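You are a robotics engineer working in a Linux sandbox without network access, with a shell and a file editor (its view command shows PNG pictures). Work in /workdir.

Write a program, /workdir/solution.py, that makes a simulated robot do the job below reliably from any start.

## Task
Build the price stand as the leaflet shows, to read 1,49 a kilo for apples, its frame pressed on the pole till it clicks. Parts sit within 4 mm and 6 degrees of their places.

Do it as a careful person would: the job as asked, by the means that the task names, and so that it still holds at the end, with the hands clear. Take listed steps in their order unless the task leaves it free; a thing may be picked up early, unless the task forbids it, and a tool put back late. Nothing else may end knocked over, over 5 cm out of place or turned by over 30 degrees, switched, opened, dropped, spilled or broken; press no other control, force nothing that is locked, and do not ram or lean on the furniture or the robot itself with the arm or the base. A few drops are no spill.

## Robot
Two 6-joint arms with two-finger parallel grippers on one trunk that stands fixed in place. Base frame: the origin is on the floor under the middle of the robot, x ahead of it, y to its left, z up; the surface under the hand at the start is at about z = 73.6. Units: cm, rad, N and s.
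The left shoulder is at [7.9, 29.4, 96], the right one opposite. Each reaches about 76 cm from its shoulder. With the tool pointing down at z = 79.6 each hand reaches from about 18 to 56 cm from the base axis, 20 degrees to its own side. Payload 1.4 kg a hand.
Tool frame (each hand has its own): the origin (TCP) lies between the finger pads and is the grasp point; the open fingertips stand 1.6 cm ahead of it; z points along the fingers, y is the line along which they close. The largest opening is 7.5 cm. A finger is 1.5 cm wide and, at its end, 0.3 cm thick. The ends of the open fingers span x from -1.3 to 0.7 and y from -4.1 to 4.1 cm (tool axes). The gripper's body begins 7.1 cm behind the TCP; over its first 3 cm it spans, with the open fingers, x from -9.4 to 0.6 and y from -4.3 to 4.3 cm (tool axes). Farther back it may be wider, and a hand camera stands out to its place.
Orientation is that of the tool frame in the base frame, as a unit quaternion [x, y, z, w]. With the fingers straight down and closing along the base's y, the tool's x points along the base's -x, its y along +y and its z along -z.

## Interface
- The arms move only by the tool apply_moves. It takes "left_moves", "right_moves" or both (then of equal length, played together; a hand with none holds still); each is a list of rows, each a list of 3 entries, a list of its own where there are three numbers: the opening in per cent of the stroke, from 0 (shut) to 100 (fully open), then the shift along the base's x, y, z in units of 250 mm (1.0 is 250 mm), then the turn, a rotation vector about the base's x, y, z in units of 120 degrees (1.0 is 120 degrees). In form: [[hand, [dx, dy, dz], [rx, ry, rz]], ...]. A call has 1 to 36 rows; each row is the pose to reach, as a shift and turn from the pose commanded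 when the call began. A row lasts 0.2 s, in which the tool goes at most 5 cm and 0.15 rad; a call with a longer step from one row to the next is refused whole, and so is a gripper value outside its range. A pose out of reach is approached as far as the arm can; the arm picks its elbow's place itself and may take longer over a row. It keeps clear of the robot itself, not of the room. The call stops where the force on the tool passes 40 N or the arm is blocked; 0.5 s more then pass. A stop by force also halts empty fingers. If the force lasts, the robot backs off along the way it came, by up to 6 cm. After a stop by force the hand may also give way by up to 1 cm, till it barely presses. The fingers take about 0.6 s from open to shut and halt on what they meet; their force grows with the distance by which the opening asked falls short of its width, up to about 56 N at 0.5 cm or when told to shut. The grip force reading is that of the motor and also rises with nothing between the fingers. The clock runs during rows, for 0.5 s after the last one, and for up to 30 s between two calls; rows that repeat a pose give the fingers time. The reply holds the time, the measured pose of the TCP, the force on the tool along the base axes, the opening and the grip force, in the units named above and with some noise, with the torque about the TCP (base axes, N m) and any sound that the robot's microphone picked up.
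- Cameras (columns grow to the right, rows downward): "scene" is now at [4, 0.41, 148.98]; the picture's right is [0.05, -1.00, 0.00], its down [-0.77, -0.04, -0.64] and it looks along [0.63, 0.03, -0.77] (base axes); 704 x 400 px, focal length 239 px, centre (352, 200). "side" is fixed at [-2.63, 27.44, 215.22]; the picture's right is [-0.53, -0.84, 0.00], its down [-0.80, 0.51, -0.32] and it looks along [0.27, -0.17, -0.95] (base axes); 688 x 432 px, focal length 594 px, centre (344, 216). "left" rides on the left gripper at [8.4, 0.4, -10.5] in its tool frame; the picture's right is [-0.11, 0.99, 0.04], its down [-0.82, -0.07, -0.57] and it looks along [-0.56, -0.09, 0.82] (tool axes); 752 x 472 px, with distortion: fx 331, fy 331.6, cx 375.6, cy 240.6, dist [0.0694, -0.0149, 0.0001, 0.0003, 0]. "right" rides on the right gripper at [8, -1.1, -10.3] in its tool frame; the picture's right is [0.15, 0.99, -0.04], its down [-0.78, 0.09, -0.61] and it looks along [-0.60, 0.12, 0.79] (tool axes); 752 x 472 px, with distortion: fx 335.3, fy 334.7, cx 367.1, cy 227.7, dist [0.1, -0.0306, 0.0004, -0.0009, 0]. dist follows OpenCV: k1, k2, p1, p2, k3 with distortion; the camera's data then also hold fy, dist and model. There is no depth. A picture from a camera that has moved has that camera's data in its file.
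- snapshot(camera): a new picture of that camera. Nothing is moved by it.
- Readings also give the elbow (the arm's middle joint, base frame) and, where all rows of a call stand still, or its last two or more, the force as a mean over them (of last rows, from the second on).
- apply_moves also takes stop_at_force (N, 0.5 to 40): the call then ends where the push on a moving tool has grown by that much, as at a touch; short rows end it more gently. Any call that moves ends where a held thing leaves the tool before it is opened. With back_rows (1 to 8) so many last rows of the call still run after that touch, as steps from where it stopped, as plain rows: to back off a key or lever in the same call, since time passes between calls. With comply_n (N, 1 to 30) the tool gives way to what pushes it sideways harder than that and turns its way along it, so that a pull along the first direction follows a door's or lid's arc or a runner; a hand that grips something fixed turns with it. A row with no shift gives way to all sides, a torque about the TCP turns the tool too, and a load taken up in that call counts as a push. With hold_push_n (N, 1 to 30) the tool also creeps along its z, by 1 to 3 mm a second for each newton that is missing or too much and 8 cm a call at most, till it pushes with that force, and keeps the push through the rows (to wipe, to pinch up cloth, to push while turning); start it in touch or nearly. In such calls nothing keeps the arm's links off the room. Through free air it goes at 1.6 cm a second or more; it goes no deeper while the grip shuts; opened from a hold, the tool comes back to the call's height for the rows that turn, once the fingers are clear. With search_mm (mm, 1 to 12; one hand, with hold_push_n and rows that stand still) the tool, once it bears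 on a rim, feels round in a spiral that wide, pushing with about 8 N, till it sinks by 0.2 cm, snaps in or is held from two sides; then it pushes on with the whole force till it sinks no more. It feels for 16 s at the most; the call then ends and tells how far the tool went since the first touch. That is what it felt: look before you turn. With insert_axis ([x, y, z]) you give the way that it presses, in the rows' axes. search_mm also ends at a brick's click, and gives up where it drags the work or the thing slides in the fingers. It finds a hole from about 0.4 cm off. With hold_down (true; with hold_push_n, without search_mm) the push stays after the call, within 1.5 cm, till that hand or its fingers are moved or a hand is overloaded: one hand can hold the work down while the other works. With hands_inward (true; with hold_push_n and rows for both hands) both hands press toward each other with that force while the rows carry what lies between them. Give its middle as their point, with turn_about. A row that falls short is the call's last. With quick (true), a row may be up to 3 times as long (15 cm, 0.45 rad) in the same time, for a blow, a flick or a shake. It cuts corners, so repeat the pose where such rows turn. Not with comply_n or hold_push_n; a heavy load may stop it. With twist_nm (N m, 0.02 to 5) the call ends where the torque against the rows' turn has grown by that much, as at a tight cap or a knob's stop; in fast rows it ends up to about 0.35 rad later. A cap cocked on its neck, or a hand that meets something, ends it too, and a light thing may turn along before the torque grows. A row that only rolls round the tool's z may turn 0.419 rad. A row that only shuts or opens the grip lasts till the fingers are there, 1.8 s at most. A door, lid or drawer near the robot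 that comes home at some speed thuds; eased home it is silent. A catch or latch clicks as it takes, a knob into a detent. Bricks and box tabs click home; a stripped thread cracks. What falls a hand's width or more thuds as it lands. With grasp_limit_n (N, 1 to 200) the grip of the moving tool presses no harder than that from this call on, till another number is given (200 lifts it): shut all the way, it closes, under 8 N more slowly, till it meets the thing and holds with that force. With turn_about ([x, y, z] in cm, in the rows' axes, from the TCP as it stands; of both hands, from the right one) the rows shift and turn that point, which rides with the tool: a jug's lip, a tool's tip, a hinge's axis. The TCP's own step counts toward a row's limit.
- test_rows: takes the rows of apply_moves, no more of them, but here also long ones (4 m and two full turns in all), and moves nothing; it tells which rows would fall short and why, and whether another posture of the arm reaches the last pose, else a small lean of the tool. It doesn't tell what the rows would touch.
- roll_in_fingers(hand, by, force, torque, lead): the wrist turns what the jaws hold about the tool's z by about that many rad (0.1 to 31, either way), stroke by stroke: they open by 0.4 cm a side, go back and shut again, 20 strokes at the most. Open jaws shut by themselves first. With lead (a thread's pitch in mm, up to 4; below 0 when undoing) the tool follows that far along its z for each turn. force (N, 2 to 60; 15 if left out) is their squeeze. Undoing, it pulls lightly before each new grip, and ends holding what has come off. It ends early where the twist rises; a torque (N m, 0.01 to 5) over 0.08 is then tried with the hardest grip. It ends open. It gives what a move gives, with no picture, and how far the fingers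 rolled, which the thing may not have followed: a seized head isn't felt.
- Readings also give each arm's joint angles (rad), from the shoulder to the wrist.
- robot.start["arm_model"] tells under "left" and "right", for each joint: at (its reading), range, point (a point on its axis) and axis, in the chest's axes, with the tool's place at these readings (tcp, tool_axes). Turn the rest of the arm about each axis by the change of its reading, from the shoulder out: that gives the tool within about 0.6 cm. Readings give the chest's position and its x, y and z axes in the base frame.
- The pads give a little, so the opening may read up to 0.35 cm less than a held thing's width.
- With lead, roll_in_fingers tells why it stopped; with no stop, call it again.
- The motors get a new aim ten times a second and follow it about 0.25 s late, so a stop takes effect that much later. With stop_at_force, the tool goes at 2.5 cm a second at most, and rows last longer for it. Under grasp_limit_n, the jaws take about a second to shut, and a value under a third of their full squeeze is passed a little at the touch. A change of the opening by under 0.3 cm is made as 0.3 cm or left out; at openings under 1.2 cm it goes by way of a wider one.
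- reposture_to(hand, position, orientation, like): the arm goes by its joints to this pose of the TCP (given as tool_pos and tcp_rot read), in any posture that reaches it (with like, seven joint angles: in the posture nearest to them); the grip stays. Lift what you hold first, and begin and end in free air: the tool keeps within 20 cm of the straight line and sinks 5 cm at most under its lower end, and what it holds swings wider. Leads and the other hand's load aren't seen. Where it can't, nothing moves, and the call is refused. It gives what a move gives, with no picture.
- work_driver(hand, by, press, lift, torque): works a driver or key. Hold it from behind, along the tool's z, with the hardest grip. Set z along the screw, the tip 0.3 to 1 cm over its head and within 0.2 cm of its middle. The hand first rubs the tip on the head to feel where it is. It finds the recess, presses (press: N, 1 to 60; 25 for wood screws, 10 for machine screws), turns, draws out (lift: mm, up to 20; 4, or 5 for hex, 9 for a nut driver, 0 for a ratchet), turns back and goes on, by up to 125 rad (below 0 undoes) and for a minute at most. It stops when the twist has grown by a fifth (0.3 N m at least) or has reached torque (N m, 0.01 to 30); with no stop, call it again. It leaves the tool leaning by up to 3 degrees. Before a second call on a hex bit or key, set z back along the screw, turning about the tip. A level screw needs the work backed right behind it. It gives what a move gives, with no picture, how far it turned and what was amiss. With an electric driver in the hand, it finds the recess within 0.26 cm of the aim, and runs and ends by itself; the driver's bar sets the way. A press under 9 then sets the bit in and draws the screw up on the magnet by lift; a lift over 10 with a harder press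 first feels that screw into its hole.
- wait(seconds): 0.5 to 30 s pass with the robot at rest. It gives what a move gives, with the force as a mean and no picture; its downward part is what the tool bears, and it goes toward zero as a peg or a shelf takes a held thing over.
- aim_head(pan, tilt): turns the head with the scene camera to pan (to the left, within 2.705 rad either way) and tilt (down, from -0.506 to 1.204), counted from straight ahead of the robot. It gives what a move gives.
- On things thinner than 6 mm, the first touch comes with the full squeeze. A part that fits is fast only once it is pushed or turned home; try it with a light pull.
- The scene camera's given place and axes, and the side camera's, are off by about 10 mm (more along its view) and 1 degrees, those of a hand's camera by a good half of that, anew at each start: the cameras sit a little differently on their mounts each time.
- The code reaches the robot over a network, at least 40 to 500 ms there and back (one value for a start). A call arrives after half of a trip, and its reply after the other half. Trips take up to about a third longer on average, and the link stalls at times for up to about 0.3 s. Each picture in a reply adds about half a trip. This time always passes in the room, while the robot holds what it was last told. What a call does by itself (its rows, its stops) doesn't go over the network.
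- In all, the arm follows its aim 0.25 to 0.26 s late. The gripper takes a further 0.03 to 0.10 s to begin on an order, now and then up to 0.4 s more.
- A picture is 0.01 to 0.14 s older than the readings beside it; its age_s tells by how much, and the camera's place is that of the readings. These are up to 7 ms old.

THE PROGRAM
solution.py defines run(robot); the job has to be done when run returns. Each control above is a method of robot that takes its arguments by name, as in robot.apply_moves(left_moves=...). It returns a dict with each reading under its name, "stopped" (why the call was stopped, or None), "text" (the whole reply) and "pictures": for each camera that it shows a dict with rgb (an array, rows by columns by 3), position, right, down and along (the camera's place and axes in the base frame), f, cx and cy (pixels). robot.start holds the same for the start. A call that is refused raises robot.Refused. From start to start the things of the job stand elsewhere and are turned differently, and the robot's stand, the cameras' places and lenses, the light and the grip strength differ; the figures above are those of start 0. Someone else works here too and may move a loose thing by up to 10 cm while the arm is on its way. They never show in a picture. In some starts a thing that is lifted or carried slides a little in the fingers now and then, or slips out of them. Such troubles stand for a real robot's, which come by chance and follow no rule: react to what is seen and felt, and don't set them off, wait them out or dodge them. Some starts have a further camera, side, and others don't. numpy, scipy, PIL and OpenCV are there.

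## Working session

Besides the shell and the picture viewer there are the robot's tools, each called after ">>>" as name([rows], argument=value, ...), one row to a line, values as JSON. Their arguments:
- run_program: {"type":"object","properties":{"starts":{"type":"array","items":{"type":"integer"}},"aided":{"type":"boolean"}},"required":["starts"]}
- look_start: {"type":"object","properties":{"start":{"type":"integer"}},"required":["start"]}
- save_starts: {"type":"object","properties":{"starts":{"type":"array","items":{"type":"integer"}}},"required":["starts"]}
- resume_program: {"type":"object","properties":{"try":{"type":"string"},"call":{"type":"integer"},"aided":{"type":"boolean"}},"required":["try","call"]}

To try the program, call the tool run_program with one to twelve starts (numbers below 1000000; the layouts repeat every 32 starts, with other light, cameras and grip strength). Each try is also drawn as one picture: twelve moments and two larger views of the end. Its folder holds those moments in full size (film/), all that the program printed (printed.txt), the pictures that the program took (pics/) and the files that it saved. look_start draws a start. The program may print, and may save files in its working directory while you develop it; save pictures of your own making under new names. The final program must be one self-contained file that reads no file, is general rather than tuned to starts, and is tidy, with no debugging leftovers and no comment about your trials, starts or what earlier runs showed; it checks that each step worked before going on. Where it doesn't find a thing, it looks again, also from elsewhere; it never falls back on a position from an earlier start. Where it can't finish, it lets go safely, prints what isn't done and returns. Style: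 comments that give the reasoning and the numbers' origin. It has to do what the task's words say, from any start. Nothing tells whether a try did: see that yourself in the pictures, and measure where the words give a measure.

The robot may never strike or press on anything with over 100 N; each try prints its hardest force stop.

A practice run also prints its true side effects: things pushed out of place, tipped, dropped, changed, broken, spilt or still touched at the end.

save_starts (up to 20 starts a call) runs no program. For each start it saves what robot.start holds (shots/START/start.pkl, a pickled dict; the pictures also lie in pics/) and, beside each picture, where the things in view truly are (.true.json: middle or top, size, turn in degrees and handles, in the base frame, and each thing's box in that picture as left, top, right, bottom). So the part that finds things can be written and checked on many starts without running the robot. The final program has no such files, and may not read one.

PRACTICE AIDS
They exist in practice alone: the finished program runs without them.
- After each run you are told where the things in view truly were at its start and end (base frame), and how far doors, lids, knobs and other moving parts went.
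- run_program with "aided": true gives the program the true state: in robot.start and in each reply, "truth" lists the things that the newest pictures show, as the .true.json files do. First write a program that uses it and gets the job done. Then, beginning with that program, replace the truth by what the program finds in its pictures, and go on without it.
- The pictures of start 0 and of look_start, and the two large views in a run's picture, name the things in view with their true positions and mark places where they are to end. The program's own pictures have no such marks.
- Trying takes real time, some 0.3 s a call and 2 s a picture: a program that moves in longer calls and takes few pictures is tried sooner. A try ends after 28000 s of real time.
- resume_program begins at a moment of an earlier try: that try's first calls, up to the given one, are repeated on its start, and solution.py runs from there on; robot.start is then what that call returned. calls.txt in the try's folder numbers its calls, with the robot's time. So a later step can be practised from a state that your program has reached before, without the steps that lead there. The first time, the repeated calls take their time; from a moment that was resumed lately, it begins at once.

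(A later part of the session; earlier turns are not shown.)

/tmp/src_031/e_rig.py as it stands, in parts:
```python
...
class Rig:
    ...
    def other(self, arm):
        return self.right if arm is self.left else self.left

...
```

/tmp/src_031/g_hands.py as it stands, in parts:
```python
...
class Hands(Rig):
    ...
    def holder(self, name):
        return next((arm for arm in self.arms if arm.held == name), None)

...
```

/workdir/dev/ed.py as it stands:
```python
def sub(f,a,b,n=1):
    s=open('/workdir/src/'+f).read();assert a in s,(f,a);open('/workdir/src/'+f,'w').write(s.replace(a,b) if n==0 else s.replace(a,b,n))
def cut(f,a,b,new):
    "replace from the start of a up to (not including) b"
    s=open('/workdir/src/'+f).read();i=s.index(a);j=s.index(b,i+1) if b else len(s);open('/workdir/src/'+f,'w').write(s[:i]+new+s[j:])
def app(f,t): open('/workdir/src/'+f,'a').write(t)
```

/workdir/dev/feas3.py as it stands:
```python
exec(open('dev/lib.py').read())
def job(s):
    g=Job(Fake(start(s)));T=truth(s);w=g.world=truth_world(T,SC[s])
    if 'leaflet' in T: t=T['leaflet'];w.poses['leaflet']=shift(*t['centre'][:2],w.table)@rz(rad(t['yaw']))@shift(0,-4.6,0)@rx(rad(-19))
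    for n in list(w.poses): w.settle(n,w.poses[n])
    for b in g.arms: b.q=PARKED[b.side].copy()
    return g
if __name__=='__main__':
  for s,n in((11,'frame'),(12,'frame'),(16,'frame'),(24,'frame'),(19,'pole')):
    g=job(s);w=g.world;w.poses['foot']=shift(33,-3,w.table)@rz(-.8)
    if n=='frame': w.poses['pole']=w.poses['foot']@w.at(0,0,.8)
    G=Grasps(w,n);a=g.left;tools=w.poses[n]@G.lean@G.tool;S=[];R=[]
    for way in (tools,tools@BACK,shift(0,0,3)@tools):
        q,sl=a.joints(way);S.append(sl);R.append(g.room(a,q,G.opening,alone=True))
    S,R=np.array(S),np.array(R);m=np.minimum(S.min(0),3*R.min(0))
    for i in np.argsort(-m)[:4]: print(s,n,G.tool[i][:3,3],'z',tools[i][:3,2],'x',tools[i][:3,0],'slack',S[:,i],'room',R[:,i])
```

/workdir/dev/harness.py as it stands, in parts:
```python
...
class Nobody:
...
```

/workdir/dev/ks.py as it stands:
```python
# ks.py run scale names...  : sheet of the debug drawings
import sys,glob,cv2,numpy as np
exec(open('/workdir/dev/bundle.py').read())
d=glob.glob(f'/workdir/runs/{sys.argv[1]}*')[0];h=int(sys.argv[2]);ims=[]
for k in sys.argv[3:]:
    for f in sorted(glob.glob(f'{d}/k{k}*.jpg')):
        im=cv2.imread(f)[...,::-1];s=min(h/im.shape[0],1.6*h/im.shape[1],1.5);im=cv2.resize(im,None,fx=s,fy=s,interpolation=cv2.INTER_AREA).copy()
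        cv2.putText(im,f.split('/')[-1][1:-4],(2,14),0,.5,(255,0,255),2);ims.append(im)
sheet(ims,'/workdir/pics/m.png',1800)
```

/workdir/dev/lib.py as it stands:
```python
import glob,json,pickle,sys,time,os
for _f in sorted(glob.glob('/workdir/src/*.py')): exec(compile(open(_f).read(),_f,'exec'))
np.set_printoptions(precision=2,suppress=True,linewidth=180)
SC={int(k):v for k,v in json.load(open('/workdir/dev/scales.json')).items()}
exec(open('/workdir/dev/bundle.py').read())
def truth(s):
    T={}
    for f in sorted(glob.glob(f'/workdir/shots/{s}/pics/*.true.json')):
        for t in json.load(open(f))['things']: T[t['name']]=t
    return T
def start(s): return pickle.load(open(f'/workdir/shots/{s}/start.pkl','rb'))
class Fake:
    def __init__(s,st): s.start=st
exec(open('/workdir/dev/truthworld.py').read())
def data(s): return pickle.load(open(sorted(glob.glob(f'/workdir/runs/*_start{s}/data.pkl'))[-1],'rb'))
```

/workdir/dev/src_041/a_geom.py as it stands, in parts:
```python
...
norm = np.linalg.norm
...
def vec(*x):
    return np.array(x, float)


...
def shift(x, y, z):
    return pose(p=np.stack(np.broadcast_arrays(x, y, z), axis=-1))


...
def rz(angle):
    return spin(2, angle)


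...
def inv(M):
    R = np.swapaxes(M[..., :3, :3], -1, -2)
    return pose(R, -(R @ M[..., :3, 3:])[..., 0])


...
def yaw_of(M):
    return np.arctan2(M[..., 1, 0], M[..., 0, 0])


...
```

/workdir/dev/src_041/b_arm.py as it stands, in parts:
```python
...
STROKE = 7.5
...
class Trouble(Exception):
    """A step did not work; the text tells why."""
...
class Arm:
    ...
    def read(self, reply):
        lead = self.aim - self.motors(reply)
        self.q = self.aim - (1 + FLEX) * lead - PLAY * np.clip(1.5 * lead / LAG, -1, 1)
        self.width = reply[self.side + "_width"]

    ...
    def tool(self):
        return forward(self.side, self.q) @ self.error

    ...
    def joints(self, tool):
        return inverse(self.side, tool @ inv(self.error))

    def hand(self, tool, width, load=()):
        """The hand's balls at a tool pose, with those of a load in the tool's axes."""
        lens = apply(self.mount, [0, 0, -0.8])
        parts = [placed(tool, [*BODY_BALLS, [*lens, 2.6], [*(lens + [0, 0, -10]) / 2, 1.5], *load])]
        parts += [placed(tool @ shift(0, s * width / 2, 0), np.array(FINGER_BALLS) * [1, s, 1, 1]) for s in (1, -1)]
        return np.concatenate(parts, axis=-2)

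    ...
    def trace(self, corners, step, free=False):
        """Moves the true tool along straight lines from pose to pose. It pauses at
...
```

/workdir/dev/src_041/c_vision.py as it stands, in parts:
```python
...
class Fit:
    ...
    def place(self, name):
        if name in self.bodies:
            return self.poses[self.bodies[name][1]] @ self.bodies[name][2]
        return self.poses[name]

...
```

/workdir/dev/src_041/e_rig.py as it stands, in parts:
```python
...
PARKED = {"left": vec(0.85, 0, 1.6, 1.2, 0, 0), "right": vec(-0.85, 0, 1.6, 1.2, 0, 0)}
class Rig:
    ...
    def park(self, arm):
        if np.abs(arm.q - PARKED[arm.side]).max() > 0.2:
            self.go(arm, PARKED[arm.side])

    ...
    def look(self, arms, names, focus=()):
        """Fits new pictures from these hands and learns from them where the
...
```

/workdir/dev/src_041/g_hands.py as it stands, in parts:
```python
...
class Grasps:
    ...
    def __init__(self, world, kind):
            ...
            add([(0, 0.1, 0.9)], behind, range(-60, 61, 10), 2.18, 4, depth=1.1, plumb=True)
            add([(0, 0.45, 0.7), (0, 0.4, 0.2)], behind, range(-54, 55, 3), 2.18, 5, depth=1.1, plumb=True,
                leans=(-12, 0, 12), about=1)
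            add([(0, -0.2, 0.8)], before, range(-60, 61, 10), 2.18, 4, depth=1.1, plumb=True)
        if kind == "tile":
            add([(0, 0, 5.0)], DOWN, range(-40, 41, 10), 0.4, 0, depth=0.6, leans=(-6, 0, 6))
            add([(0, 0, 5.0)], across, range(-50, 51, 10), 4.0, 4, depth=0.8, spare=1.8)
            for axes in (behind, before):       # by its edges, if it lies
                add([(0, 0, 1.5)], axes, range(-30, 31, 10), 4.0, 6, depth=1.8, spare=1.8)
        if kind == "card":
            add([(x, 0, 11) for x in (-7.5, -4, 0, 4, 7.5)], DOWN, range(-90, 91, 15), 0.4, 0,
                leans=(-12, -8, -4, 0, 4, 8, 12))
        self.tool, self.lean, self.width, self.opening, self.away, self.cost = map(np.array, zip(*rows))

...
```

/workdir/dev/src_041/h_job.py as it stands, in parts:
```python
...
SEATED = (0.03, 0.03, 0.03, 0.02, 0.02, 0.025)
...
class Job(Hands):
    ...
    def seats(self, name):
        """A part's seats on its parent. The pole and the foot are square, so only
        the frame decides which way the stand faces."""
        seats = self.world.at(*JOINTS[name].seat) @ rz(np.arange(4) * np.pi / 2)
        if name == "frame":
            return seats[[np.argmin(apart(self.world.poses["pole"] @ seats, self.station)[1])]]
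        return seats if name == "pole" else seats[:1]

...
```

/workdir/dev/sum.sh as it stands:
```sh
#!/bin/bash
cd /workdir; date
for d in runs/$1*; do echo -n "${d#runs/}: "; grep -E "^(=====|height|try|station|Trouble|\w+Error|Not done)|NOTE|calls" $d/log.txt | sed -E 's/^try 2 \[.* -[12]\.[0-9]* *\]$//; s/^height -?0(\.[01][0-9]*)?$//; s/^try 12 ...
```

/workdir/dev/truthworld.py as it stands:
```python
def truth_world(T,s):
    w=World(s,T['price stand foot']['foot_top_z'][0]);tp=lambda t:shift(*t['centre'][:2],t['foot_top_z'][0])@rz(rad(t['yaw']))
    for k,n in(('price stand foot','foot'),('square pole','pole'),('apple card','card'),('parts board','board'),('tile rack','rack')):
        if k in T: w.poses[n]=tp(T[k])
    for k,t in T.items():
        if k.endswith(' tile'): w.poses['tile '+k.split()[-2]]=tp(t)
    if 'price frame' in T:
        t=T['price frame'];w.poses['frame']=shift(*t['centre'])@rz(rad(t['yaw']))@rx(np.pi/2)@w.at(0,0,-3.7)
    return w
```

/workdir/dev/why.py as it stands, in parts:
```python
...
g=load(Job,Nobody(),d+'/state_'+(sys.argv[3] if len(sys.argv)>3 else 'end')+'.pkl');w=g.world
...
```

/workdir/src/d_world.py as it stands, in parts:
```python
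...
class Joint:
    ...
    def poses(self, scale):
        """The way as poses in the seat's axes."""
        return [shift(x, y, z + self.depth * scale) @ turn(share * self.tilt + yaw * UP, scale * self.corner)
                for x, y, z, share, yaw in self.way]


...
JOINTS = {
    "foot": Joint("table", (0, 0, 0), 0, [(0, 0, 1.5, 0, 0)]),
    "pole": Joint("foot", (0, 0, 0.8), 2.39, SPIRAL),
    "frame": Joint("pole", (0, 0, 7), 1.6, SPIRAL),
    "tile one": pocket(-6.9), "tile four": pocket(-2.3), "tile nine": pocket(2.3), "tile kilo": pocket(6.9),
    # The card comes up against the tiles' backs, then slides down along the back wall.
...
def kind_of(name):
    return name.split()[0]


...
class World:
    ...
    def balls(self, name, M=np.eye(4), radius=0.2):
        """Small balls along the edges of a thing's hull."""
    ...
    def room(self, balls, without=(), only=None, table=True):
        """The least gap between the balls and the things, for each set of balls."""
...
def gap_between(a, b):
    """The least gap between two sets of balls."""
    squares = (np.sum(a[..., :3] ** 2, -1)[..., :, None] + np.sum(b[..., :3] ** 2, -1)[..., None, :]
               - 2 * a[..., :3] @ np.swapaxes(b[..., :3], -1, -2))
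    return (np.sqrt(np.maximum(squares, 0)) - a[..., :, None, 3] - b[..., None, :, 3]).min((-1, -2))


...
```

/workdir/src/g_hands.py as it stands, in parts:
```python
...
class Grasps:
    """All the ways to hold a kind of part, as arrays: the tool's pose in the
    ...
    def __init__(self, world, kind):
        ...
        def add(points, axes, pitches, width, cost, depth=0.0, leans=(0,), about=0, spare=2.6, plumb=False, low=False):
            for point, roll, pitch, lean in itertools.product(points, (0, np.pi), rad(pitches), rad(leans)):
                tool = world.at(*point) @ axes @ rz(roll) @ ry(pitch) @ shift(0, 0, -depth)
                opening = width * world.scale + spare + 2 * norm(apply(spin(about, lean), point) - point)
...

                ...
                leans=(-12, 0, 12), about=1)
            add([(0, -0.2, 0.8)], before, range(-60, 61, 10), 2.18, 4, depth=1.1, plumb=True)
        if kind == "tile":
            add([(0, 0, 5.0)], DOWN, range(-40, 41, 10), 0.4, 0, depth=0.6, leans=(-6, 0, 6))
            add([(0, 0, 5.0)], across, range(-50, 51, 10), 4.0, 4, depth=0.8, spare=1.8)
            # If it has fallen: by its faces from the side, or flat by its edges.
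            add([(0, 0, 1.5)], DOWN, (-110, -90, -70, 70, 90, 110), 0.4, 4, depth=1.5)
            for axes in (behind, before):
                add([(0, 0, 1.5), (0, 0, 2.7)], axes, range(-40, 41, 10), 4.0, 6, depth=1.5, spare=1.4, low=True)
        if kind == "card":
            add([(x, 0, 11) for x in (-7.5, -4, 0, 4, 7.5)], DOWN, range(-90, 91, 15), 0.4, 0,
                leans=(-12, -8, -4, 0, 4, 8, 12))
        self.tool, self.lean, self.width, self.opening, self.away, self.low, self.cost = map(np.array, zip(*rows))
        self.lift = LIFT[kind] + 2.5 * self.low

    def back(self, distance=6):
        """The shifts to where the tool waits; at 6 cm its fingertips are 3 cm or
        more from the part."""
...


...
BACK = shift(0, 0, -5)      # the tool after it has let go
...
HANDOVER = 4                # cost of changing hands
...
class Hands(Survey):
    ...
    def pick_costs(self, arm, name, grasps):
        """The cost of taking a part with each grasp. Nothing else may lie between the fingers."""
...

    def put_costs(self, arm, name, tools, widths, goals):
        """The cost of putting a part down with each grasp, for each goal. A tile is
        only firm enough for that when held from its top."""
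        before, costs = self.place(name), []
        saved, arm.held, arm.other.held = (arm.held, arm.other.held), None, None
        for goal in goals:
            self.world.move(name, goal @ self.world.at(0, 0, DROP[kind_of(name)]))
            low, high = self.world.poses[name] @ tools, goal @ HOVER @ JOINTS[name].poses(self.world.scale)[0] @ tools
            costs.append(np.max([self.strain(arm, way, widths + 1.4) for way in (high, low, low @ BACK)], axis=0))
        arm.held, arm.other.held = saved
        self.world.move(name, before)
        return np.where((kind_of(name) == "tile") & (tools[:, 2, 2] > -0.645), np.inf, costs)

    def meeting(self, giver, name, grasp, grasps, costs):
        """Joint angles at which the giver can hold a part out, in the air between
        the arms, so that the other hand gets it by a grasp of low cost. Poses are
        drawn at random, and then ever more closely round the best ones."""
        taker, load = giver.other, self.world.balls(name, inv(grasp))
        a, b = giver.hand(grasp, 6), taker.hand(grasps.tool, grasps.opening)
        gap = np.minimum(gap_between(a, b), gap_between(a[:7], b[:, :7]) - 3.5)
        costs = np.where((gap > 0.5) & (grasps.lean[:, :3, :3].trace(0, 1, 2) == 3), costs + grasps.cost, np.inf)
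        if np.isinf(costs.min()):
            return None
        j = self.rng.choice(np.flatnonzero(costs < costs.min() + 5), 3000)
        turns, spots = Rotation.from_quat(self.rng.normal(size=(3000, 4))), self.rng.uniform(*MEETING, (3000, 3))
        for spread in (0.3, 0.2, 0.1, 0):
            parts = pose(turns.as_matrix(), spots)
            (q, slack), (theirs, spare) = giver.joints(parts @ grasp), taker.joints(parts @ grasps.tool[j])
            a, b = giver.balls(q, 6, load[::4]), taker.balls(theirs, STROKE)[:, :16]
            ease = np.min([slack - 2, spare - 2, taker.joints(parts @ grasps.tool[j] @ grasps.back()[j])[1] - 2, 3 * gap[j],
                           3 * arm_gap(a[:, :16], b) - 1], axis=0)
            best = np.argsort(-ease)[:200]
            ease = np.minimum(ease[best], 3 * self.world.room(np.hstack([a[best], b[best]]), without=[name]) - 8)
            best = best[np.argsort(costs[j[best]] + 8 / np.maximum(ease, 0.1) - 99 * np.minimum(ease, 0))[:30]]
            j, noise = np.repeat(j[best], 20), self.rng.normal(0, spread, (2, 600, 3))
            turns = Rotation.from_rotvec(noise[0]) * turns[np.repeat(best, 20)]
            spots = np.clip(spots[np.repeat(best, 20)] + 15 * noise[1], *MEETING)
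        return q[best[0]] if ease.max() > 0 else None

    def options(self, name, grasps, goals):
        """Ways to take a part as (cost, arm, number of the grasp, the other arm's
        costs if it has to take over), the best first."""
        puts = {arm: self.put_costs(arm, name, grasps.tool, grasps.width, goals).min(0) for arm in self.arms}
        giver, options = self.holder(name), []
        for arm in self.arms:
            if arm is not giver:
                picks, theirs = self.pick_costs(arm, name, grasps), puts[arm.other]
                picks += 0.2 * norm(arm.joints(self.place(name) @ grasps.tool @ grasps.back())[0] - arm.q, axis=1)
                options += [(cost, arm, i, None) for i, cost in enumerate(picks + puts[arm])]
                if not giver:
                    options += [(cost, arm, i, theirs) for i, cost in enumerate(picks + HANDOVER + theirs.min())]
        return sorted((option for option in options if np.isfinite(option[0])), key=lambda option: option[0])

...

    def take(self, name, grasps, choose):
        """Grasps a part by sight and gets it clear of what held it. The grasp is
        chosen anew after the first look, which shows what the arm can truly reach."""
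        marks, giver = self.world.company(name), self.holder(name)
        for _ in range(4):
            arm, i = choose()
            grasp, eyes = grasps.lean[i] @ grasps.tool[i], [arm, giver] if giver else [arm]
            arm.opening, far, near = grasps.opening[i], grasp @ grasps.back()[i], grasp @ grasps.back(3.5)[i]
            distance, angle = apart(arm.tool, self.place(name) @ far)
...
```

```bash
cd /workdir; python3 - <<'E'
exec(open('dev/ed.py').read())
f='g_hands.py'
sub(f,"axes, range(-40, 41, 10), 4.0, 6","axes, range(-30, 31, 10), 4.0, 6")
sub(f,"> -0.645","> -0.57")
E
cat > dev/feas4.py <<'E'
# best option for each part in each layout
exec(open('dev/feas3.py').read().split("if __name__")[0])
for s in map(int,sys.argv[1:]):
    try: g=job(s)
    except Exception as e: print(s,'skip',repr(e));continue
    w=g.world;g.station=w.poses['foot']=shift(33,-3,w.table)@rz(-.8);out=f'{s:2d}'
    for name,joint in list(JOINTS.items())[1:]:
        goals=w.poses[joint.parent]@g.seats(name)
        if name in w.poses:
            for g.daring in (0,.5,1):
                o=g.options(name,Grasps(w,kind_of(name)),goals)
                if o: break
            out+=f' {name[-4:]}:'+(f'{o[0][0]:.0f}{o[0][1].side[0]}{"H" if o[0][3] is not None else ""}{"!" if g.daring else ""}' if o else 'NONE')
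        w.poses[name],w.rests[name]=goals[0],(joint.parent,SEATED,None)
    print(out,flush=True)
E
(python3 dev/feas4.py $(seq 0 15) > /tmp/a.txt &  python3 dev/feas4.py $(seq 16 31) > /tmp/b.txt; wait); cat /tmp/a.txt /tmp/b.txt; for x in "041_start219 pole" "041_start203 pole"; do python3 dev/why.py $x | grep "opt\|picks"; done;  python3 dev/why.py 041_start217 "tile nine" | grep "opt\|picks"; python3 dev/why.py 041_start221 "tile one" | grep "opt\|picks"
```

```text
 0 pole:2l rame:8lH  one:2r four:2r nine:2r kilo:2r card:3l
 1 pole:2l rame:8lH  one:2r four:2r nine:2r kilo:2r card:3l
 2 pole:2l rame:8lH  one:2r four:3r nine:2r kilo:2r card:2l
 3 pole:2l rame:8lH  one:2r four:2r nine:2r kilo:2r card:4l
 4 pole:2l rame:8lH  one:2r four:2r nine:2r kilo:2r card:5l
 5 pole:2l rame:8lH  one:2r four:2r nine:2r kilo:3r card:3l
 6 pole:2l rame:8lH  one:2r four:2r nine:NONE kilo:2r card:7l
 7 pole:2l rame:8rH  one:2r four:3r nine:2r kilo:3r card:9rH
 8 pole:2l rame:7lH  one:2r four:2r nine:2r kilo:2r card:6l
 9 pole:2l rame:8lH  one:2r four:2r nine:2r kilo:2r card:2l
10 pole:2l rame:8lH  one:2r four:2r nine:3r kilo:2r card:15rH
11 pole:2l rame:12lH  one:2r four:2r nine:2r kilo:2r card:2l
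12 pole:2l rame:13lH  one:2r four:5r nine:2r kilo:5r card:5l
13 pole:2l rame:8lH  one:2r four:2r nine:2r kilo:2r card:4l
14 pole:2l rame:9lH  one:2r four:2r nine:3r kilo:10r card:2l
15 pole:2l rame:7lH  one:3r four:2r nine:2r kilo:2r card:9rH
16 pole:2l rame:13lH  one:2r four:2r nine:2r kilo:3r card:4l
17 pole:2l rame:8lH  one:2r four:2r nine:2r kilo:11r! card:NONE
18 pole:2l rame:8lH  one:2r four:2r nine:2r kilo:5r card:2l
19 pole:7l rame:8lH  one:2r four:2r nine:2r kilo:2r card:2l
20 pole:2l rame:8lH  one:2r four:2r nine:2r kilo:3r card:NONE
21 pole:3l rame:8lH  one:2r four:2r nine:2r kilo:6rH card:12rH
22 pole:2l rame:8lH  one:2r four:2r nine:2r kilo:5r card:4l
23 pole:2l rame:8lH  one:2r four:3r nine:3l kilo:7l card:2l
24 pole:2l rame:12lH  one:2r four:2r nine:4r kilo:3r card:11rH
25 pole:2l rame:8lH  one:2r four:2r nine:2r kilo:2r card:NONE
26 pole:2l rame:8lH  one:2r four:2r nine:2r kilo:3r card:7l
27 pole:2l rame:7lH  one:2r four:2r nine:2r kilo:2r card:3l
28 pole:2l rame:7lH  one:2r four:2r nine:2r kilo:2r card:8rH
29 pole:2l rame:8lH  one:2r four:2r nine:2r kilo:2r card:2l
30 pole:2l rame:8lH  one:2r four:2r nine:3r kilo:2r card:8l
31 pole:2l rame:8lH  one:2r four:3r nine:2r kilo:3r card:2l
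0 left picks 14 puts 140 both 4
0 right picks 0 puts 100 both 0
options 18 [(np.float64(7.8), 'left', 171, False), (np.float64(7.9), 'left', 185, False), (np.float64(8.2), 'left', 170, False), (np.float64(8.4), 'left', 184, False), (np.float64(11.2), 'left', 159, True)]
1 left picks 14 puts 140 both 4
1 right picks 0 puts 100 both 0
options 18 [(np.float64(7.8), 'left', 171, False), (np.float64(7.9), 'left', 185, False), (np.float64(8.2), 'left', 170, False), (np.float64(8.4), 'left', 184, False), (np.float64(11.2), 'left', 159, True)]
0 left picks 24 puts 120 both 0
0 right picks 6 puts 124 both 0
options 30 [(np.float64(11.5), 'left', 250, True), (np.float64(11.6), 'left', 243, True), (np.float64(11.7), 'left', 249, True), (np.float64(11.8), 'left', 244, True), (np.float64(11.8), 'left', 242, True)]
1 left picks 26 puts 132 both 0
1 right picks 6 puts 132 both 0
options 32 [(np.float64(11.5), 'left', 250, True), (np.float64(11.6), 'left', 243, True), (np.float64(11.7), 'left', 249, True), (np.float64(11.8), 'left', 244, True), (np.float64(11.8), 'left', 242, True)]
0 left picks 0 puts 29 both 0
0 right picks 0 puts 28 both 0
options 0 []
1 left picks 0 puts 29 both 0
1 right picks 0 puts 28 both 0
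options 0 []
0 left picks 0 puts 25 both 0
0 right picks 0 puts 48 both 0
options 0 []
1 left picks 0 puts 25 both 0
1 right picks 0 puts 51 both 0
options 0 []
```

```bash
cd /workdir; sed 's#/workdir/src/#/workdir/dev/src_041/#' dev/lib.py > /tmp/lib_old.py; sed "s#exec(open('dev/feas3.py').read().split(\"if __name__\")\[0\])#exec(open('dev/feas3.py').read().split('if __name__')[0].replace('dev/lib.py','/tmp/lib_old.py'))#" dev/feas4.py > /tmp/f4.py; python3 /tmp/f4.py 6 10 14 17 20 21 25;  python3 dev/why.py 041_start217 "tile nine" | tail -5; python3 dev/why.py 041_start221 "tile one" | tail -5; python3 dev/ks.py 041_start217 380 210s 212s; cp pics/m.png pics/m1.png; python3 dev/ks.py 041_start221 380 166s 168s 170s
```

```text
 6 pole:2l rame:8lH  one:2r four:2r nine:NONE kilo:2r card:7l
10 pole:2l rame:8lH  one:2r four:2r nine:3r kilo:2r card:15rH
14 pole:2l rame:9lH  one:2r four:2r nine:3r kilo:10r card:2l
17 pole:2l rame:8lH  one:2r four:2r nine:2r kilo:11r! card:NONE
20 pole:2l rame:8lH  one:2r four:2r nine:2r kilo:3r card:NONE
21 pole:3l rame:8lH  one:2r four:2r nine:2r kilo:6rH card:12rH
25 pole:2l rame:8lH  one:2r four:2r nine:2r kilo:2r card:NONE
1 right picks 0 puts 28 both 0
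    [0.   1.5  1.44] z [-0.  0. -1.] x [-0.08  1.    0.  ] slack [4.26 4.26 4.27 4.26] room [-0.35  0.94  1.38  0.95]
    [0.   1.41 3.11] z [-0.03  0.34 -0.94] x [ 0.07 -0.94 -0.34] slack [15.34 14.77 14.19 15.34] room [-0.35  0.78  1.27  0.96]
    [0.   1.5  2.59] z [-0.  0. -1.] x [ 0.08 -1.   -0.  ] slack [14.23 13.72 12.98 13.73] room [-0.35  0.95  1.39  0.96]
options 0 []
1 right picks 0 puts 51 both 0
    [ 0.   -1.48  2.48] z [ 0.16 -0.02 -0.99] x [-0.96  0.24 -0.17] slack [10.25 10.31 10.14  9.81] room [-0.19  0.91  2.26  0.67]
    [ 0.   -1.41  2.23] z [ 0.33 -0.07 -0.94] x [-0.91  0.23 -0.33] slack [14.79 15.35 15.66 14.33] room [-0.3   0.76  2.64  0.99]
    [ 0.   -1.48  1.26] z [ 0.16 -0.02 -0.99] x [-0.96  0.24 -0.17] slack [11.46 11.5  11.31 11.  ] room [-0.35  0.95  2.81  0.99]
options 0 []
```

View /workdir/pics/m1.png

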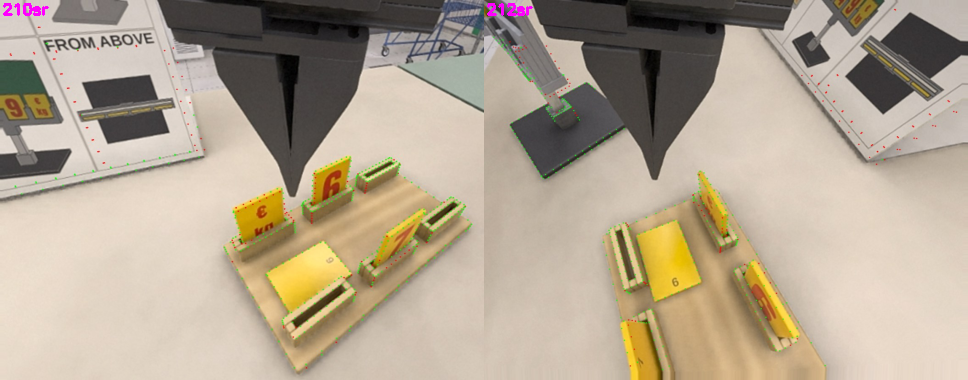

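View /workdir/pics/m.png

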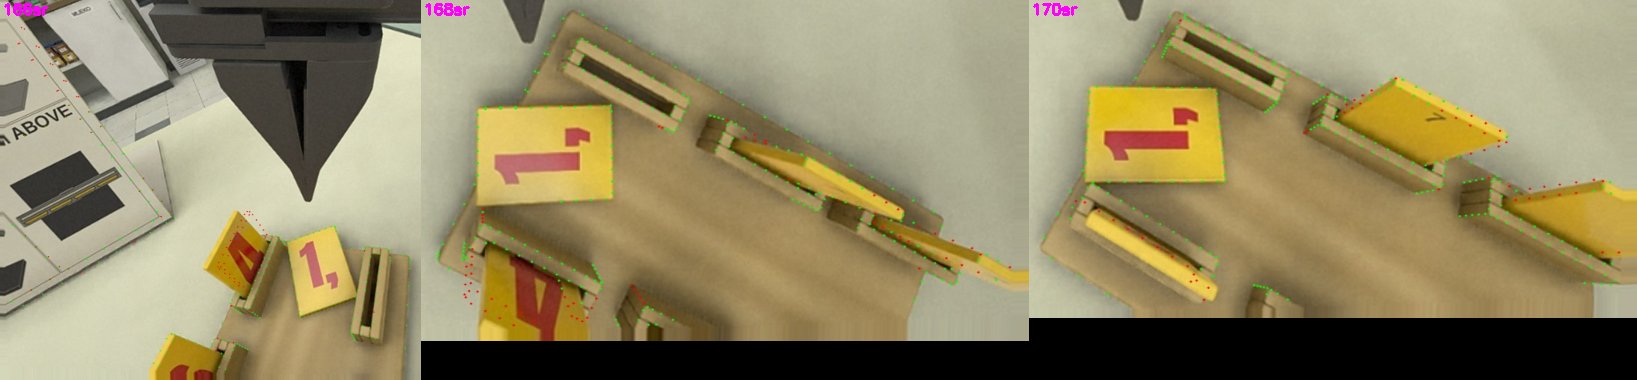

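```bash
cd /workdir; cat > /tmp/f5.py <<'E'
exec(open('dev/feas3.py').read().split("if __name__")[0])
for s,name in ((6,'tile nine'),(17,'card'),(20,'card'),(25,'card'),(10,'card'),(21,'card'),(17,'tile kilo'),(14,'tile kilo')):
    g=job(s);w=g.world;g.station=w.poses['foot']=shift(33,-3,w.table)@rz(-.8);g.daring=1
    for n,joint in list(JOINTS.items())[1:]:
        goals=w.poses[joint.parent]@g.seats(n)
        if n==name: break
        w.poses[n],w.rests[n]=goals[0],(joint.parent,SEATED,None)
    G=Grasps(w,kind_of(name));print(s,name,w.poses[name][:3,3],np.degrees(yaw_of(w.poses[name])),'leaflet',w.poses['leaflet'][:2,3])
    for a in g.arms:
        pk=g.pick_costs(a,name,G);pt=g.put_costs(a,name,G.tool,G.width,goals).min(0)
        print(' ',a.side,'picks',np.isfinite(pk).sum(),'puts',np.isfinite(pt).sum(),'both',np.isfinite(pk+pt).sum())
        tools=w.poses[name]@G.lean@G.tool;S=[];R=[]
        for way in (tools,tools@G.back(3),tools@G.back(),shift(0,0,G.lift)@tools):
            q,sl=a.joints(way);S.append(sl);R.append(g.room(a,q,G.opening,alone=True))
        S,R=np.array(S),np.array(R);m=np.minimum(S.min(0),3*R.min(0))
        if m.max()>-5:
          for i in np.argsort(-m)[:2]: print('     ',G.tool[i][:3,3],'z',tools[i][:3,2],'x',tools[i][:3,0],'slack',S[:,i],'room',R[:,i])
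E
python3 /tmp/f5.py; ls runs | grep -E "start(6|17|20|25|38|49|52|57|102|134|177|180|217|113|116|121)$"; dev/sum.sh 040
```

```text
012_start102
031_start6
032_start6
033_start6
034_start6
037_start6
039_start134
040_start177
040_start180
041_start217
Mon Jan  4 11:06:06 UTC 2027
040_start171: |su |fo |po |fr  [82] ['heard: thud', 'stopped in row 8 (left hand): the held thing left the tool; the commanded pose is now the measured one'] ! the left arm was stopped (stopped in row 8 (left hand): the held thing left the tool; the commanded pose is now the measured one |fr ! the frame can't be seen where expected |fr ! no free way for the left arm |fr ! the frame can't be seen where expected |fr ! the frame can't be seen where expected Not done: frame, tile one, tile four, tile nine, tile kilo, card, check time 371 calls 116 
040_start172: |su |fo |po |fr |on |fo |ni |ki |ca height -0.29 |ch time 922 calls 320 
040_start175: |su |fo |po |fr ! the frame can't be seen where expected |fr |on |fo |ni |ki |ca ! the left hand can't reach that far |ca ! the card and the frame can't be seen where expected |ca ! the card and the frame can't be seen where expected |ca ! the card and the frame can't be seen where expected |ca ! the card and the frame can't be seen where expected Not done: card, check time 1271 calls 329 
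040_start176: |su |fo |po |fr ! the frame can't be seen where expected |fr |on |fo |ni |ki |ca |ch time 956 calls 306 
040_start177: |su |fo |po |fr ! the frame and the pole can't be seen where expected |fr  [68] ['the left forearm leant on something, up to 33 N', 'stops so far: 1', 'stopped in row 28 (left hand): the arm was blocked;   [69] reposture_to: NOTE ['stops so far: 1']  [70] reposture_to: NOTE ['stops so far: 1'] ! the left arm was stopped (stopped in row 28 (left hand): the arm was blocked; the commanded pose is now the measured one) |fr  [71] ['stops so far: 1']  [72] ['stops so far: 1']  [73] aim_head: NOTE ['stops so far: 1']  [75] ['the left forearm leant on something, up to 11 N', 'stops so far: 2', 'stopped in row 28 (left hand): the arm was blocked (  [76] reposture_to: NOTE ['stops so far: 2']  [77] reposture_to: NOTE ['stops so far: 2'] ! the left arm was stopped (stopped in row 28 (left hand): the arm was blocked (forearm on something outside); the commanded pose  |fr  [78] ['stops so far: 2']  [79] ['stops so far: 2']  [80] aim_head: NOTE ['stops so far: 2']  [82] ['stops so far: 2']  [83] ['stops so far: 2'] ! the frame can't be seen where expected |fr  [85] ['stops so far: 2']  [86] ['stops so far: 2']  [87] ['stops so far: 2']  [88] aim_head: NOTE ['stops so far: 2']  [90] ['the left forearm leant on something, up to 8 N', 'stops so far: 2']  [91] ['stops so far: 2'] ! the frame and the pole can't be seen where expected Not done: frame, tile one, tile four, tile nine, tile kilo, card, check  [94] ['stops so far: 2']  [95] ['stops so far: 2']  [96] ['stops so far: 2']  [97] ['stops so far: 2']  [98] ['stops so far: 2']  [99] ['stops so far: 2']  [100] ['stops so far: 2']  [101] ['stops so far: 2']  [102] ['stops so far: 2']  [103] ['stops so far: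 2']  [104] ['stops so far: 2']  [105] ['stops so far: 2'] time 459 calls 105 
040_start178: |su |fo |po |fr try 17 |on |fo |ni |ki |ca height -0.39 |ch height -0.26 time 944 calls 298 
040_start179: |su ! the tile nine can't be told from the others |su ! the tile one can't be told from the others |su |fo |po |fr try 2 [0.18 1.1 0.03] try 2 [0.35 0.72 0.01] try 2 [ 0.14 0.37 -0.02] |on |fo |ni |ki |ca |ch time 1396 calls 368 
040_start180: |su |fo |po |fr |on |fo |ni |ki |ca |ch time 1016 calls 318 
040_start181: |su |fo |po |fr ! the frame can't be seen where expected |fr  [97] ['heard: thud', 'stopped in row 21 (left hand): the held thing left the tool; the commanded pose is now the measured one'] ! the left arm was stopped (stopped in row 21 (left hand): the held thing left the tool; the commanded pose is now the measured on |fr  [116] ['stopped in row 7 (right hand): the held thing left the tool; the commanded pose is now the measured one'] ! the right arm was stopped (stopped in row 7 (right hand): the held thing left the tool; the commanded pose is now the measured o |fr |on |fo |ni |ki |ca height -0.21 |ch time 1185 calls 371 
040_start182: |su |fo |po try 2 [-0.3 0.49 0.02] |fr |on |fo |ni |ki |ca ! the card can't be seen where expected |ca ! the card can't be seen where expected |ca height -0.22 |ch time 1219 calls 386 
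040_start183: |su |fo |po |fr ! the frame and the pole can't be seen where expected |fr |on ! the tile one can't be seen where expected |on ! the tile one can't be found |on ! the tile one can't be found |on ! the tile one can't be found |on |fo ! no hand can reach the tile four |fo ! no hand can reach the tile four |fo ! the tile four can't be found |fo ! the tile four can't be found |fo ! the tile four can't be found Not done: tile four, tile nine, tile kilo, card, check time 836 calls 231 
040_start184: |su |fo |po |fr |on |fo |ni |ki |ca height -0.27 |ch time 944 calls 279 Traceback (most recent call last):
  File "/tmp/f5.py", line 8, in <module>
    G=Grasps(w,kind_of(name));print(s,name,w.poses[name][:3,3],np.degrees(yaw_of(w.poses[name])),'leaflet',w.poses['leaflet'][:2,3])
                                                                                                           ~~~~~~~^^^^^^^^^^^
KeyError: 'leaflet'
```

```bash
cd /workdir; sed -i "s/,'leaflet',w.poses\['leaflet'\]\[:2,3\]//" /tmp/f5.py; python3 /tmp/f5.py
```

```text
6 tile nine [38.7 -5.7 74.1] -106.0
  left picks 0 puts 12 both 0
      [-0.39 -0.    5.75] z [-0.25 -0.6  -0.76] x [-0.15 -0.75  0.64] slack [2.96 4.1  5.26 2.96] room [ 1.02  1.19  2.95 -0.23]
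      [-0.39 -0.    5.75] z [-0.18 -0.62 -0.77] x [-0.21 -0.74  0.64] slack [2.83 3.94 5.09 2.83] room [ 1.05  1.27  2.71 -0.27]
  right picks 0 puts 42 both 0
      [-0.1  -0.    5.88] z [-0.15 -0.14 -0.98] x [-0.25 -0.95  0.17] slack [ 3.51  2.07 -0.88  2.05] room [-0.08  0.39  0.81 -0.34]
      [-0.1  -0.    5.88] z [-0.05 -0.17 -0.98] x [-0.27 -0.95  0.17] slack [5.09 4.12 2.44 4.32] room [-0.35  0.11  0.52 -0.35]
17 card [63.  35.3 75.2] -96.00000000000001
  left picks 31 puts 91 both 0
      [-4.03  0.   11.08] z [ 0.22  0.69 -0.69] x [ 0.07 -0.72 -0.69] slack [3.29 3.13 2.76 1.68] room [0.61 0.79 1.88 3.11]
      [-4.03  0.   11.08] z [ 0.23  0.48 -0.85] x [-0.01  0.87  0.49] slack [3.   2.93 2.67 1.66] room [0.7  0.77 2.58 3.31]
  right picks 0 puts 0 both 0
20 card [59.3 38.  75.3] -122.0
  left picks 127 puts 91 both 0
      [ 7.95  0.   11.67] z [ 0.51  0.82 -0.26] x [-0.14 -0.22 -0.97] slack [6.62 5.72 4.94 6.62] room [1.05 1.13 2.87 3.29]
      [ 7.95  0.   11.67] z [ 0.46  0.73 -0.5 ] x [-0.26 -0.42 -0.87] slack [11.28 10.73 10.25 10.81] room [1.05 1.13 2.58 3.02]
  right picks 0 puts 0 both 0
      [ 7.95  0.   11.67] z [ 0.53  0.85 -0.  ] x [ 0.18 -0.11 -0.98] slack [-0.97  2.    4.97 -0.73] room [0.48 0.79 1.78 2.63]
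      [ 7.95  0.   11.67] z [ 0.53  0.85 -0.  ] x [ 0.12 -0.07 -0.99] slack [-1.06  1.9   4.87 -0.85] room [0.68 0.96 1.81 2.68]
25 card [60.9 34.6 75.4] -108.0
  left picks 116 puts 84 both 0
      [ 0.    0.   10.49] z [ 0.3   0.81 -0.5 ] x [-0.1  -0.49 -0.86] slack [5.22 4.84 4.22 3.86] room [1.03 1.06 1.23 3.07]
      [ 3.82  0.   10.49] z [ 0.3   0.81 -0.5 ] x [-0.1  -0.49 -0.86] slack [4.91 4.26 3.41 3.52] room [1.03 1.06 1.23 3.33]
  right picks 0 puts 0 both 0
      [ 7.15  0.   10.49] z [ 0.31  0.95 -0.  ] x [ 0.2  -0.06 -0.98] slack [-1.39  1.23  3.8  -1.04] room [0.26 0.12 0.12 2.37]
      [ 7.15  0.   10.49] z [ 0.31  0.95 -0.  ] x [ 0.13 -0.04 -0.99] slack [-1.85  0.74  3.29 -1.53] room [0.16 0.04 0.04 2.42]
10 card [55.3 37.4 75.6] -104.0
  left picks 178 puts 91 both 0
      [ 4.15  0.   11.42] z [ 0.17  0.69 -0.71] x [-0.17 -0.69 -0.71] slack [6.03 5.27 4.33 4.13] room [1.05 1.1  1.8  2.84]
      [ 7.79  0.   11.42] z [ 0.17  0.69 -0.71] x [-0.17 -0.69 -0.71] slack [5.81 4.89 3.47 3.92] room [1.05 1.13 2.57 2.84]
  right picks 2 puts 0 both 0
      [ 7.79  0.   11.42] z [ 0.24  0.97 -0.  ] x [ 0.2  -0.05 -0.98] slack [0.66 3.28 5.85 0.9 ] room [0.54 0.85 1.24 4.03]
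      [ 7.79  0.   11.42] z [ 0.24  0.97 -0.  ] x [ 0.14 -0.03 -0.99] slack [0.16 2.76 5.31 0.37] room [0.52 1.   1.21 3.84]
21 card [63.9 16.9 75.4] -97.0
  left picks 0 puts 91 both 0
      [ 7.62  0.   11.17] z [ 0.12 -0.52 -0.85] x [-0.21 -0.85  0.49] slack [ 0.02 -0.08 -0.36 -1.28] room [0.67 0.74 2.48 2.66]
      [ 7.62  0.   11.17] z [ 0.06 -0.72 -0.69] x [ 0.23  0.68 -0.69] slack [ 0.34  0.12 -0.28 -1.22] room [-0.47  0.63  1.78  2.81]
  right picks 9 puts 0 both 0
      [ 7.62  0.   11.17] z [ 0.17  0.95 -0.25] x [ 0.17 -0.28 -0.94] slack [3.33 4.88 6.29 2.82] room [0.7  0.81 2.8  3.87]
      [ 7.62  0.   11.17] z [ 0.15  0.95 -0.26] x [ 0.1  -0.27 -0.96] slack [2.11 3.57 4.87 1.57] room [0.87 0.97 2.84 3.67]
17 tile kilo [40.4 -7.8 75.2] -64.0
  left picks 0 puts 9 both 0
      [-0.   -0.14  5.82] z [ 0.16  0.08 -0.98] x [-0.89 -0.43 -0.17] slack [1.46 0.95 0.27 0.54] room [-0.55 -0.15 -0.22  0.6 ]
      [-0.   -0.    5.83] z [ 0.  0. -1.] x [-0.9  -0.44 -0.  ] slack [ 0.15 -1.08 -2.19 -1.45] room [0.64 1.07 0.51 1.02]
  right picks 1 puts 42 both 1
      [-0.   -0.    5.83] z [ 0.  0. -1.] x [-0.9  -0.44 -0.  ] slack [7.22 6.51 5.62 6.23] room [0.64 1.08 1.17 1.08]
      [0.   0.14 5.82] z [-0.16 -0.08 -0.98] x [-0.89 -0.43  0.17] slack [ 3.28  1.89 -1.14  1.77] room [0.7  1.66 1.95 1.2 ]
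14 tile kilo [40.9 -6.2 74.8] -72.0
  left picks 0 puts 9 both 0
      [-0.   -0.14  5.92] z [ 0.17  0.05 -0.98] x [-0.94 -0.3  -0.17] slack [2.33 1.91 1.31 1.42] room [-0.29  0.04 -0.19  0.27]
      [-0.39  0.    5.59] z [ 0.12 -0.64 -0.76] x [-0.3   0.71 -0.64] slack [12.4  13.34 14.06 11.58] room [-0.33  1.06  2.4   0.26]
  right picks 1 puts 42 both 1
      [-0.   -0.    5.93] z [ 0.  0. -1.] x [-0.95 -0.31 -0.  ] slack [6.14 5.46 4.61 5.2 ] room [0.21 0.62 0.66 0.62]
      [-0.1  -0.    5.72] z [-0.04 -0.2  -0.98] x [ 0.32 -0.93  0.17] slack [4.79 3.75 1.43 3.73] room [-0.24  0.42  1.39  0.25]
```

```bash
cd /workdir; python3 - <<'E'
exec(open('dev/ed.py').read())
f='g_hands.py'
sub(f,"""4.0, 6, depth=1.5, spare=1.4, low=True)
""","""4.0, 6, depth=1.5, spare=1.4, low=True)
                add([(x, 0, 2.9) for x in (-1.2, 0, 1.2)], axes @ rz(np.pi / 2), range(-30, 31, 10), 5.8, 7,
                    depth=1.5, spare=1.4, low=True)
""")
cut(f,"    def meeting(","        if np.isinf(costs.min()):",'''    def leeway(self, giver, grasp, grasps):
        """The gap between a hand that holds a part and the other one, for each grasp."""
        a, b = giver.hand(grasp, 6), giver.other.hand(grasps.tool, grasps.opening)
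        return np.minimum(gap_between(a, b), gap_between(a[:7], b[:, :7]) - 3.5)

    def meeting(self, giver, name, grasp, grasps, costs):
        """Joint angles at which the giver can hold a part out, in the air between
        the arms, so that the other hand gets it by a grasp of low cost. Poses are
        drawn at random, and then ever more closely round the best ones."""
        taker, load, gap = giver.other, self.world.balls(name, inv(grasp)), self.leeway(giver, grasp, grasps)
        costs = np.where((gap > 0.5) & (grasps.lean[:, :3, :3].trace(0, 1, 2) == 3), costs + grasps.cost, np.inf)
''')
E
grep -n "giver.hand(grasp, 6)\|balls(q, 6" src/g_hands.py
```

```text
99:        a, b = giver.hand(grasp, 6), giver.other.hand(grasps.tool, grasps.opening)
115:            a, b = giver.balls(q, 6, load[::4]), taker.balls(theirs, STROKE)[:, :16]
```

```bash
cd /workdir; python3 - <<'E'
exec(open('dev/ed.py').read())
f='g_hands.py'
cut(f,"    def leeway(","        if np.isinf(costs.min()):",'''    def leeway(self, giver, grasp, width, grasps):
        """The gap between a hand that holds a part and the other one, for each of
        the latter's grasps: as that comes, as both hold, and as the first lets go."""
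        gaps = []
        for ours, theirs in ((width, grasps.opening), (width, grasps.width), (min(width + 2.5, STROKE), grasps.width)):
            a, b = giver.hand(grasp, ours), giver.other.hand(grasps.tool, theirs)
            gaps += [gap_between(a, b), gap_between(a[:7], b[:, :7]) - 3.5]
        return np.where(grasps.lean[:, :3, :3].trace(0, 1, 2) == 3, np.min(gaps, axis=0), 0)

    def meeting(self, giver, name, grasp, width, grasps, costs):
        """Joint angles at which the giver can hold a part out, in the air between
        the arms, so that the other hand gets it by a grasp of low cost. Poses are
        drawn at random, and then ever more closely round the best ones."""
        taker, load, gap = giver.other, self.world.balls(name, inv(grasp)), self.leeway(giver, grasp, width, grasps)
        costs = np.where(gap > 0.5, costs + grasps.cost, np.inf)
''')
cut(f,"    def options(","    def take(",'''    def options(self, name, grasps, goals, relay=False):
        """Ways to take a part as (cost, arm, number of the grasp, the other arm's
        costs if it has to take over), the best first."""
        puts = self.onward_costs(name, grasps, goals)
        onward = self.onward_costs(name, grasps, goals, relay) if relay else puts
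        giver, options = self.holder(name), []
        for arm in self.arms:
            if arm is not giver:
                picks, theirs = self.pick_costs(arm, name, grasps), onward[arm.other]
                picks += 0.2 * norm(arm.joints(self.place(name) @ grasps.tool @ grasps.back())[0] - arm.q, axis=1)
                options += [(cost, arm, i, None) for i, cost in enumerate(picks + (onward if giver else puts)[arm])]
                if not giver:
                    options += [(cost, arm, i, theirs) for i, cost in enumerate(picks + HANDOVER + theirs.min())]
        return sorted((option for option in options if np.isfinite(option[0])), key=lambda option: option[0])

    def fetch(self, name, goals):
        """Gets a part into a hand that can put it at one of the goals."""
        grasps = Grasps(self.world, kind_of(name))

        def choose():
            for relay, self.daring in itertools.product((False, True), (0, 0.5, 1)):
                for _, arm, i, theirs in self.options(name, grasps, goals, relay)[:40]:
                    if theirs is None or self.meeting(arm, name, grasps.tool[i], grasps.width[i], grasps, theirs) is not None:
                        return arm, i
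            raise Trouble(f"no hand can reach the {name}")

        arm = self.holder(name) or self.take(name, grasps, choose)
        for passes in range(2):
            holds = np.array([inv(arm.in_hand)] + [arm.grasp] * passes)
            if np.isfinite(self.put_costs(arm, name, holds, vec(arm.width), goals).min()):
                break
            for relay in (False, True):
                theirs = self.onward_costs(name, grasps, goals, relay)[arm.other]
                q = self.meeting(arm, name, inv(arm.in_hand), arm.width, grasps, theirs)
                if q is not None:
                    break
            else:
                raise Trouble(f"the {name} can't change hands")
            self.go(arm, q)
            self.look([arm], [name], [name])
            arm = self.take(name, grasps, choose)
        self.park(arm.other)
        return arm

''')
sub(f,"    def meeting(",'''    def onward_costs(self, name, grasps, goals, relay=False):
        """For each arm and grasp, the cost of putting the part at a goal or, with
        `relay`, of holding it while the other hand takes a grasp that can."""
        puts = {arm: self.put_costs(arm, name, grasps.tool, grasps.width, goals).min(0) for arm in self.arms}
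        costs = dict(puts)
        for arm in self.arms * relay:
            theirs = puts[arm.other] + grasps.cost + 2 * HANDOVER
            for j in np.argsort(theirs)[:12]:
                apart_enough = self.leeway(arm.other, grasps.tool[j], grasps.width[j], grasps) > 0.7
                costs[arm] = np.minimum(costs[arm], np.where(apart_enough, theirs[j], np.inf))
        return costs

    def meeting(''')
E
cat > dev/plan.py <<'E'
# dry run of fetch(): teleports the arms
def dry(g,name,goals,verbose=True):
    log=[]
    def take(name,grasps,choose):
        giver=g.holder(name);arm,i=choose();M=g.place(name)@grasps.lean[i]
        arm.q=arm.joints(M@grasps.tool[i])[0];arm.held,arm.grasp,arm.in_hand,arm.width,arm.opening=name,grasps.tool[i],inv(grasps.tool[i]),grasps.width[i],0
        log.append(f'{arm.side[0]}{np.round(grasps.tool[i][:3,3],1)}w{grasps.width[i]:.1f}'+'!'*(g.daring>0))
        if giver: giver.held=None;giver.q=giver.joints(giver.tool@BACK)[0]
        return arm
    def go(arm,q): arm.q=q.copy()
    g.take,g.go,g.look=take,go,lambda *a:None;t=time.time()
    try: a=g.fetch(name,goals)
    except Trouble as e: log.append('FAIL '+str(e))
    for a in g.arms: a.held=None;a.q=PARKED[a.side].copy()
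    return ' > '.join(log)+' %.0fs'%(time.time()-t)
E
cat > /tmp/f6.py <<'E'
exec(open('dev/replay.py').read());exec(open('dev/plan.py').read())
for run,name in (('041_start219','pole'),('041_start203','pole'),('041_start217','tile nine'),('041_start221','tile one')):
    g=load(Job,Nobody(),f'runs/{run}/state_end.pkl');w=g.world
    for a in g.arms: a.q=PARKED[a.side].copy()
    print(run,dry(g,name,w.poses[JOINTS[name].parent]@g.seats(name)))
E
cat > /tmp/f7.py <<'E'
exec(open('dev/feas3.py').read().split("if __name__")[0]);exec(open('dev/plan.py').read())
for s,name in ((17,'card'),(20,'card'),(25,'card'),(21,'card'),(11,'frame'),(12,'frame'),(16,'frame'),(24,'frame'),(0,'frame'),(7,'frame'),(14,'frame')):
    g=job(s);w=g.world;g.station=w.poses['foot']=shift(33,-3,w.table)@rz(-.8)
    for n,joint in list(JOINTS.items())[1:]:
        goals=w.poses[joint.parent]@g.seats(n)
        if n==name: break
        w.poses[n],w.rests[n]=goals[0],(joint.parent,SEATED,None)
    print(s,name,dry(g,name,goals),flush=True)
E
(python3 /tmp/f6.py > /tmp/a.txt 2>&1 &  python3 /tmp/f7.py > /tmp/b.txt 2>&1; wait); cat /tmp/a.txt /tmp/b.txt
```

```text
041_start219 l[0.  0.9 4.8]w1.3 0s
041_start203 l[-0.  -1.   1.4]w1.3 > r[0.  0.  5.6]w1.3 1s
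041_start217 r[-0.3  1.5  2.8]w5.6 > l[-0.  -0.   5.6]w3.8 0s
041_start221 r[ 0.3 -1.5  2.9]w5.9 > l[-0.   0.3  5.8]w4.1 0s
17 card l[ 0.   0.  11.1]w0.4 > r[-7.6  0.  11.1]w0.4 > FAIL no hand can reach the card 10s
20 card FAIL no hand can reach the card 10s
25 card l[-7.2  0.  10.5]w0.4 > r[ 7.2  0.  10.5]w0.4 > l[ 0.   0.  10.5]w0.4 7s
21 card r[ 7.6  0.  11.2]w0.4 > l[ 0.   0.  11.2]w0.4 1s
11 frame l[-0.   1.2 -0.6]w2.1 > r[ 0.  -0.1  5.1]w2.0 1s
12 frame l[-0.   1.5  0.3]w2.2 > r[ 0.  -0.1  5.4]w2.1 1s
16 frame l[-0.   1.5  0. ]w2.4 > r[ 0.  -0.1  5.7]w2.2 1s
24 frame l[-0.   0.9  0.2]w2.2 > r[ 0.  -0.1  5.3]w2.0 1s
0 frame l[-5.3  1.   4.5]w5.2 > r[ 0.  -0.1  5.1]w1.9 1s
7 frame r[-6.6  0.9  4.4]w5.1 > l[ 0.  -0.1  5. ]w1.9 1s
14 frame l[-7.2  1.4  4.8]w5.5 > r[ 0.  -0.1  5.4]w2.1 1s
```

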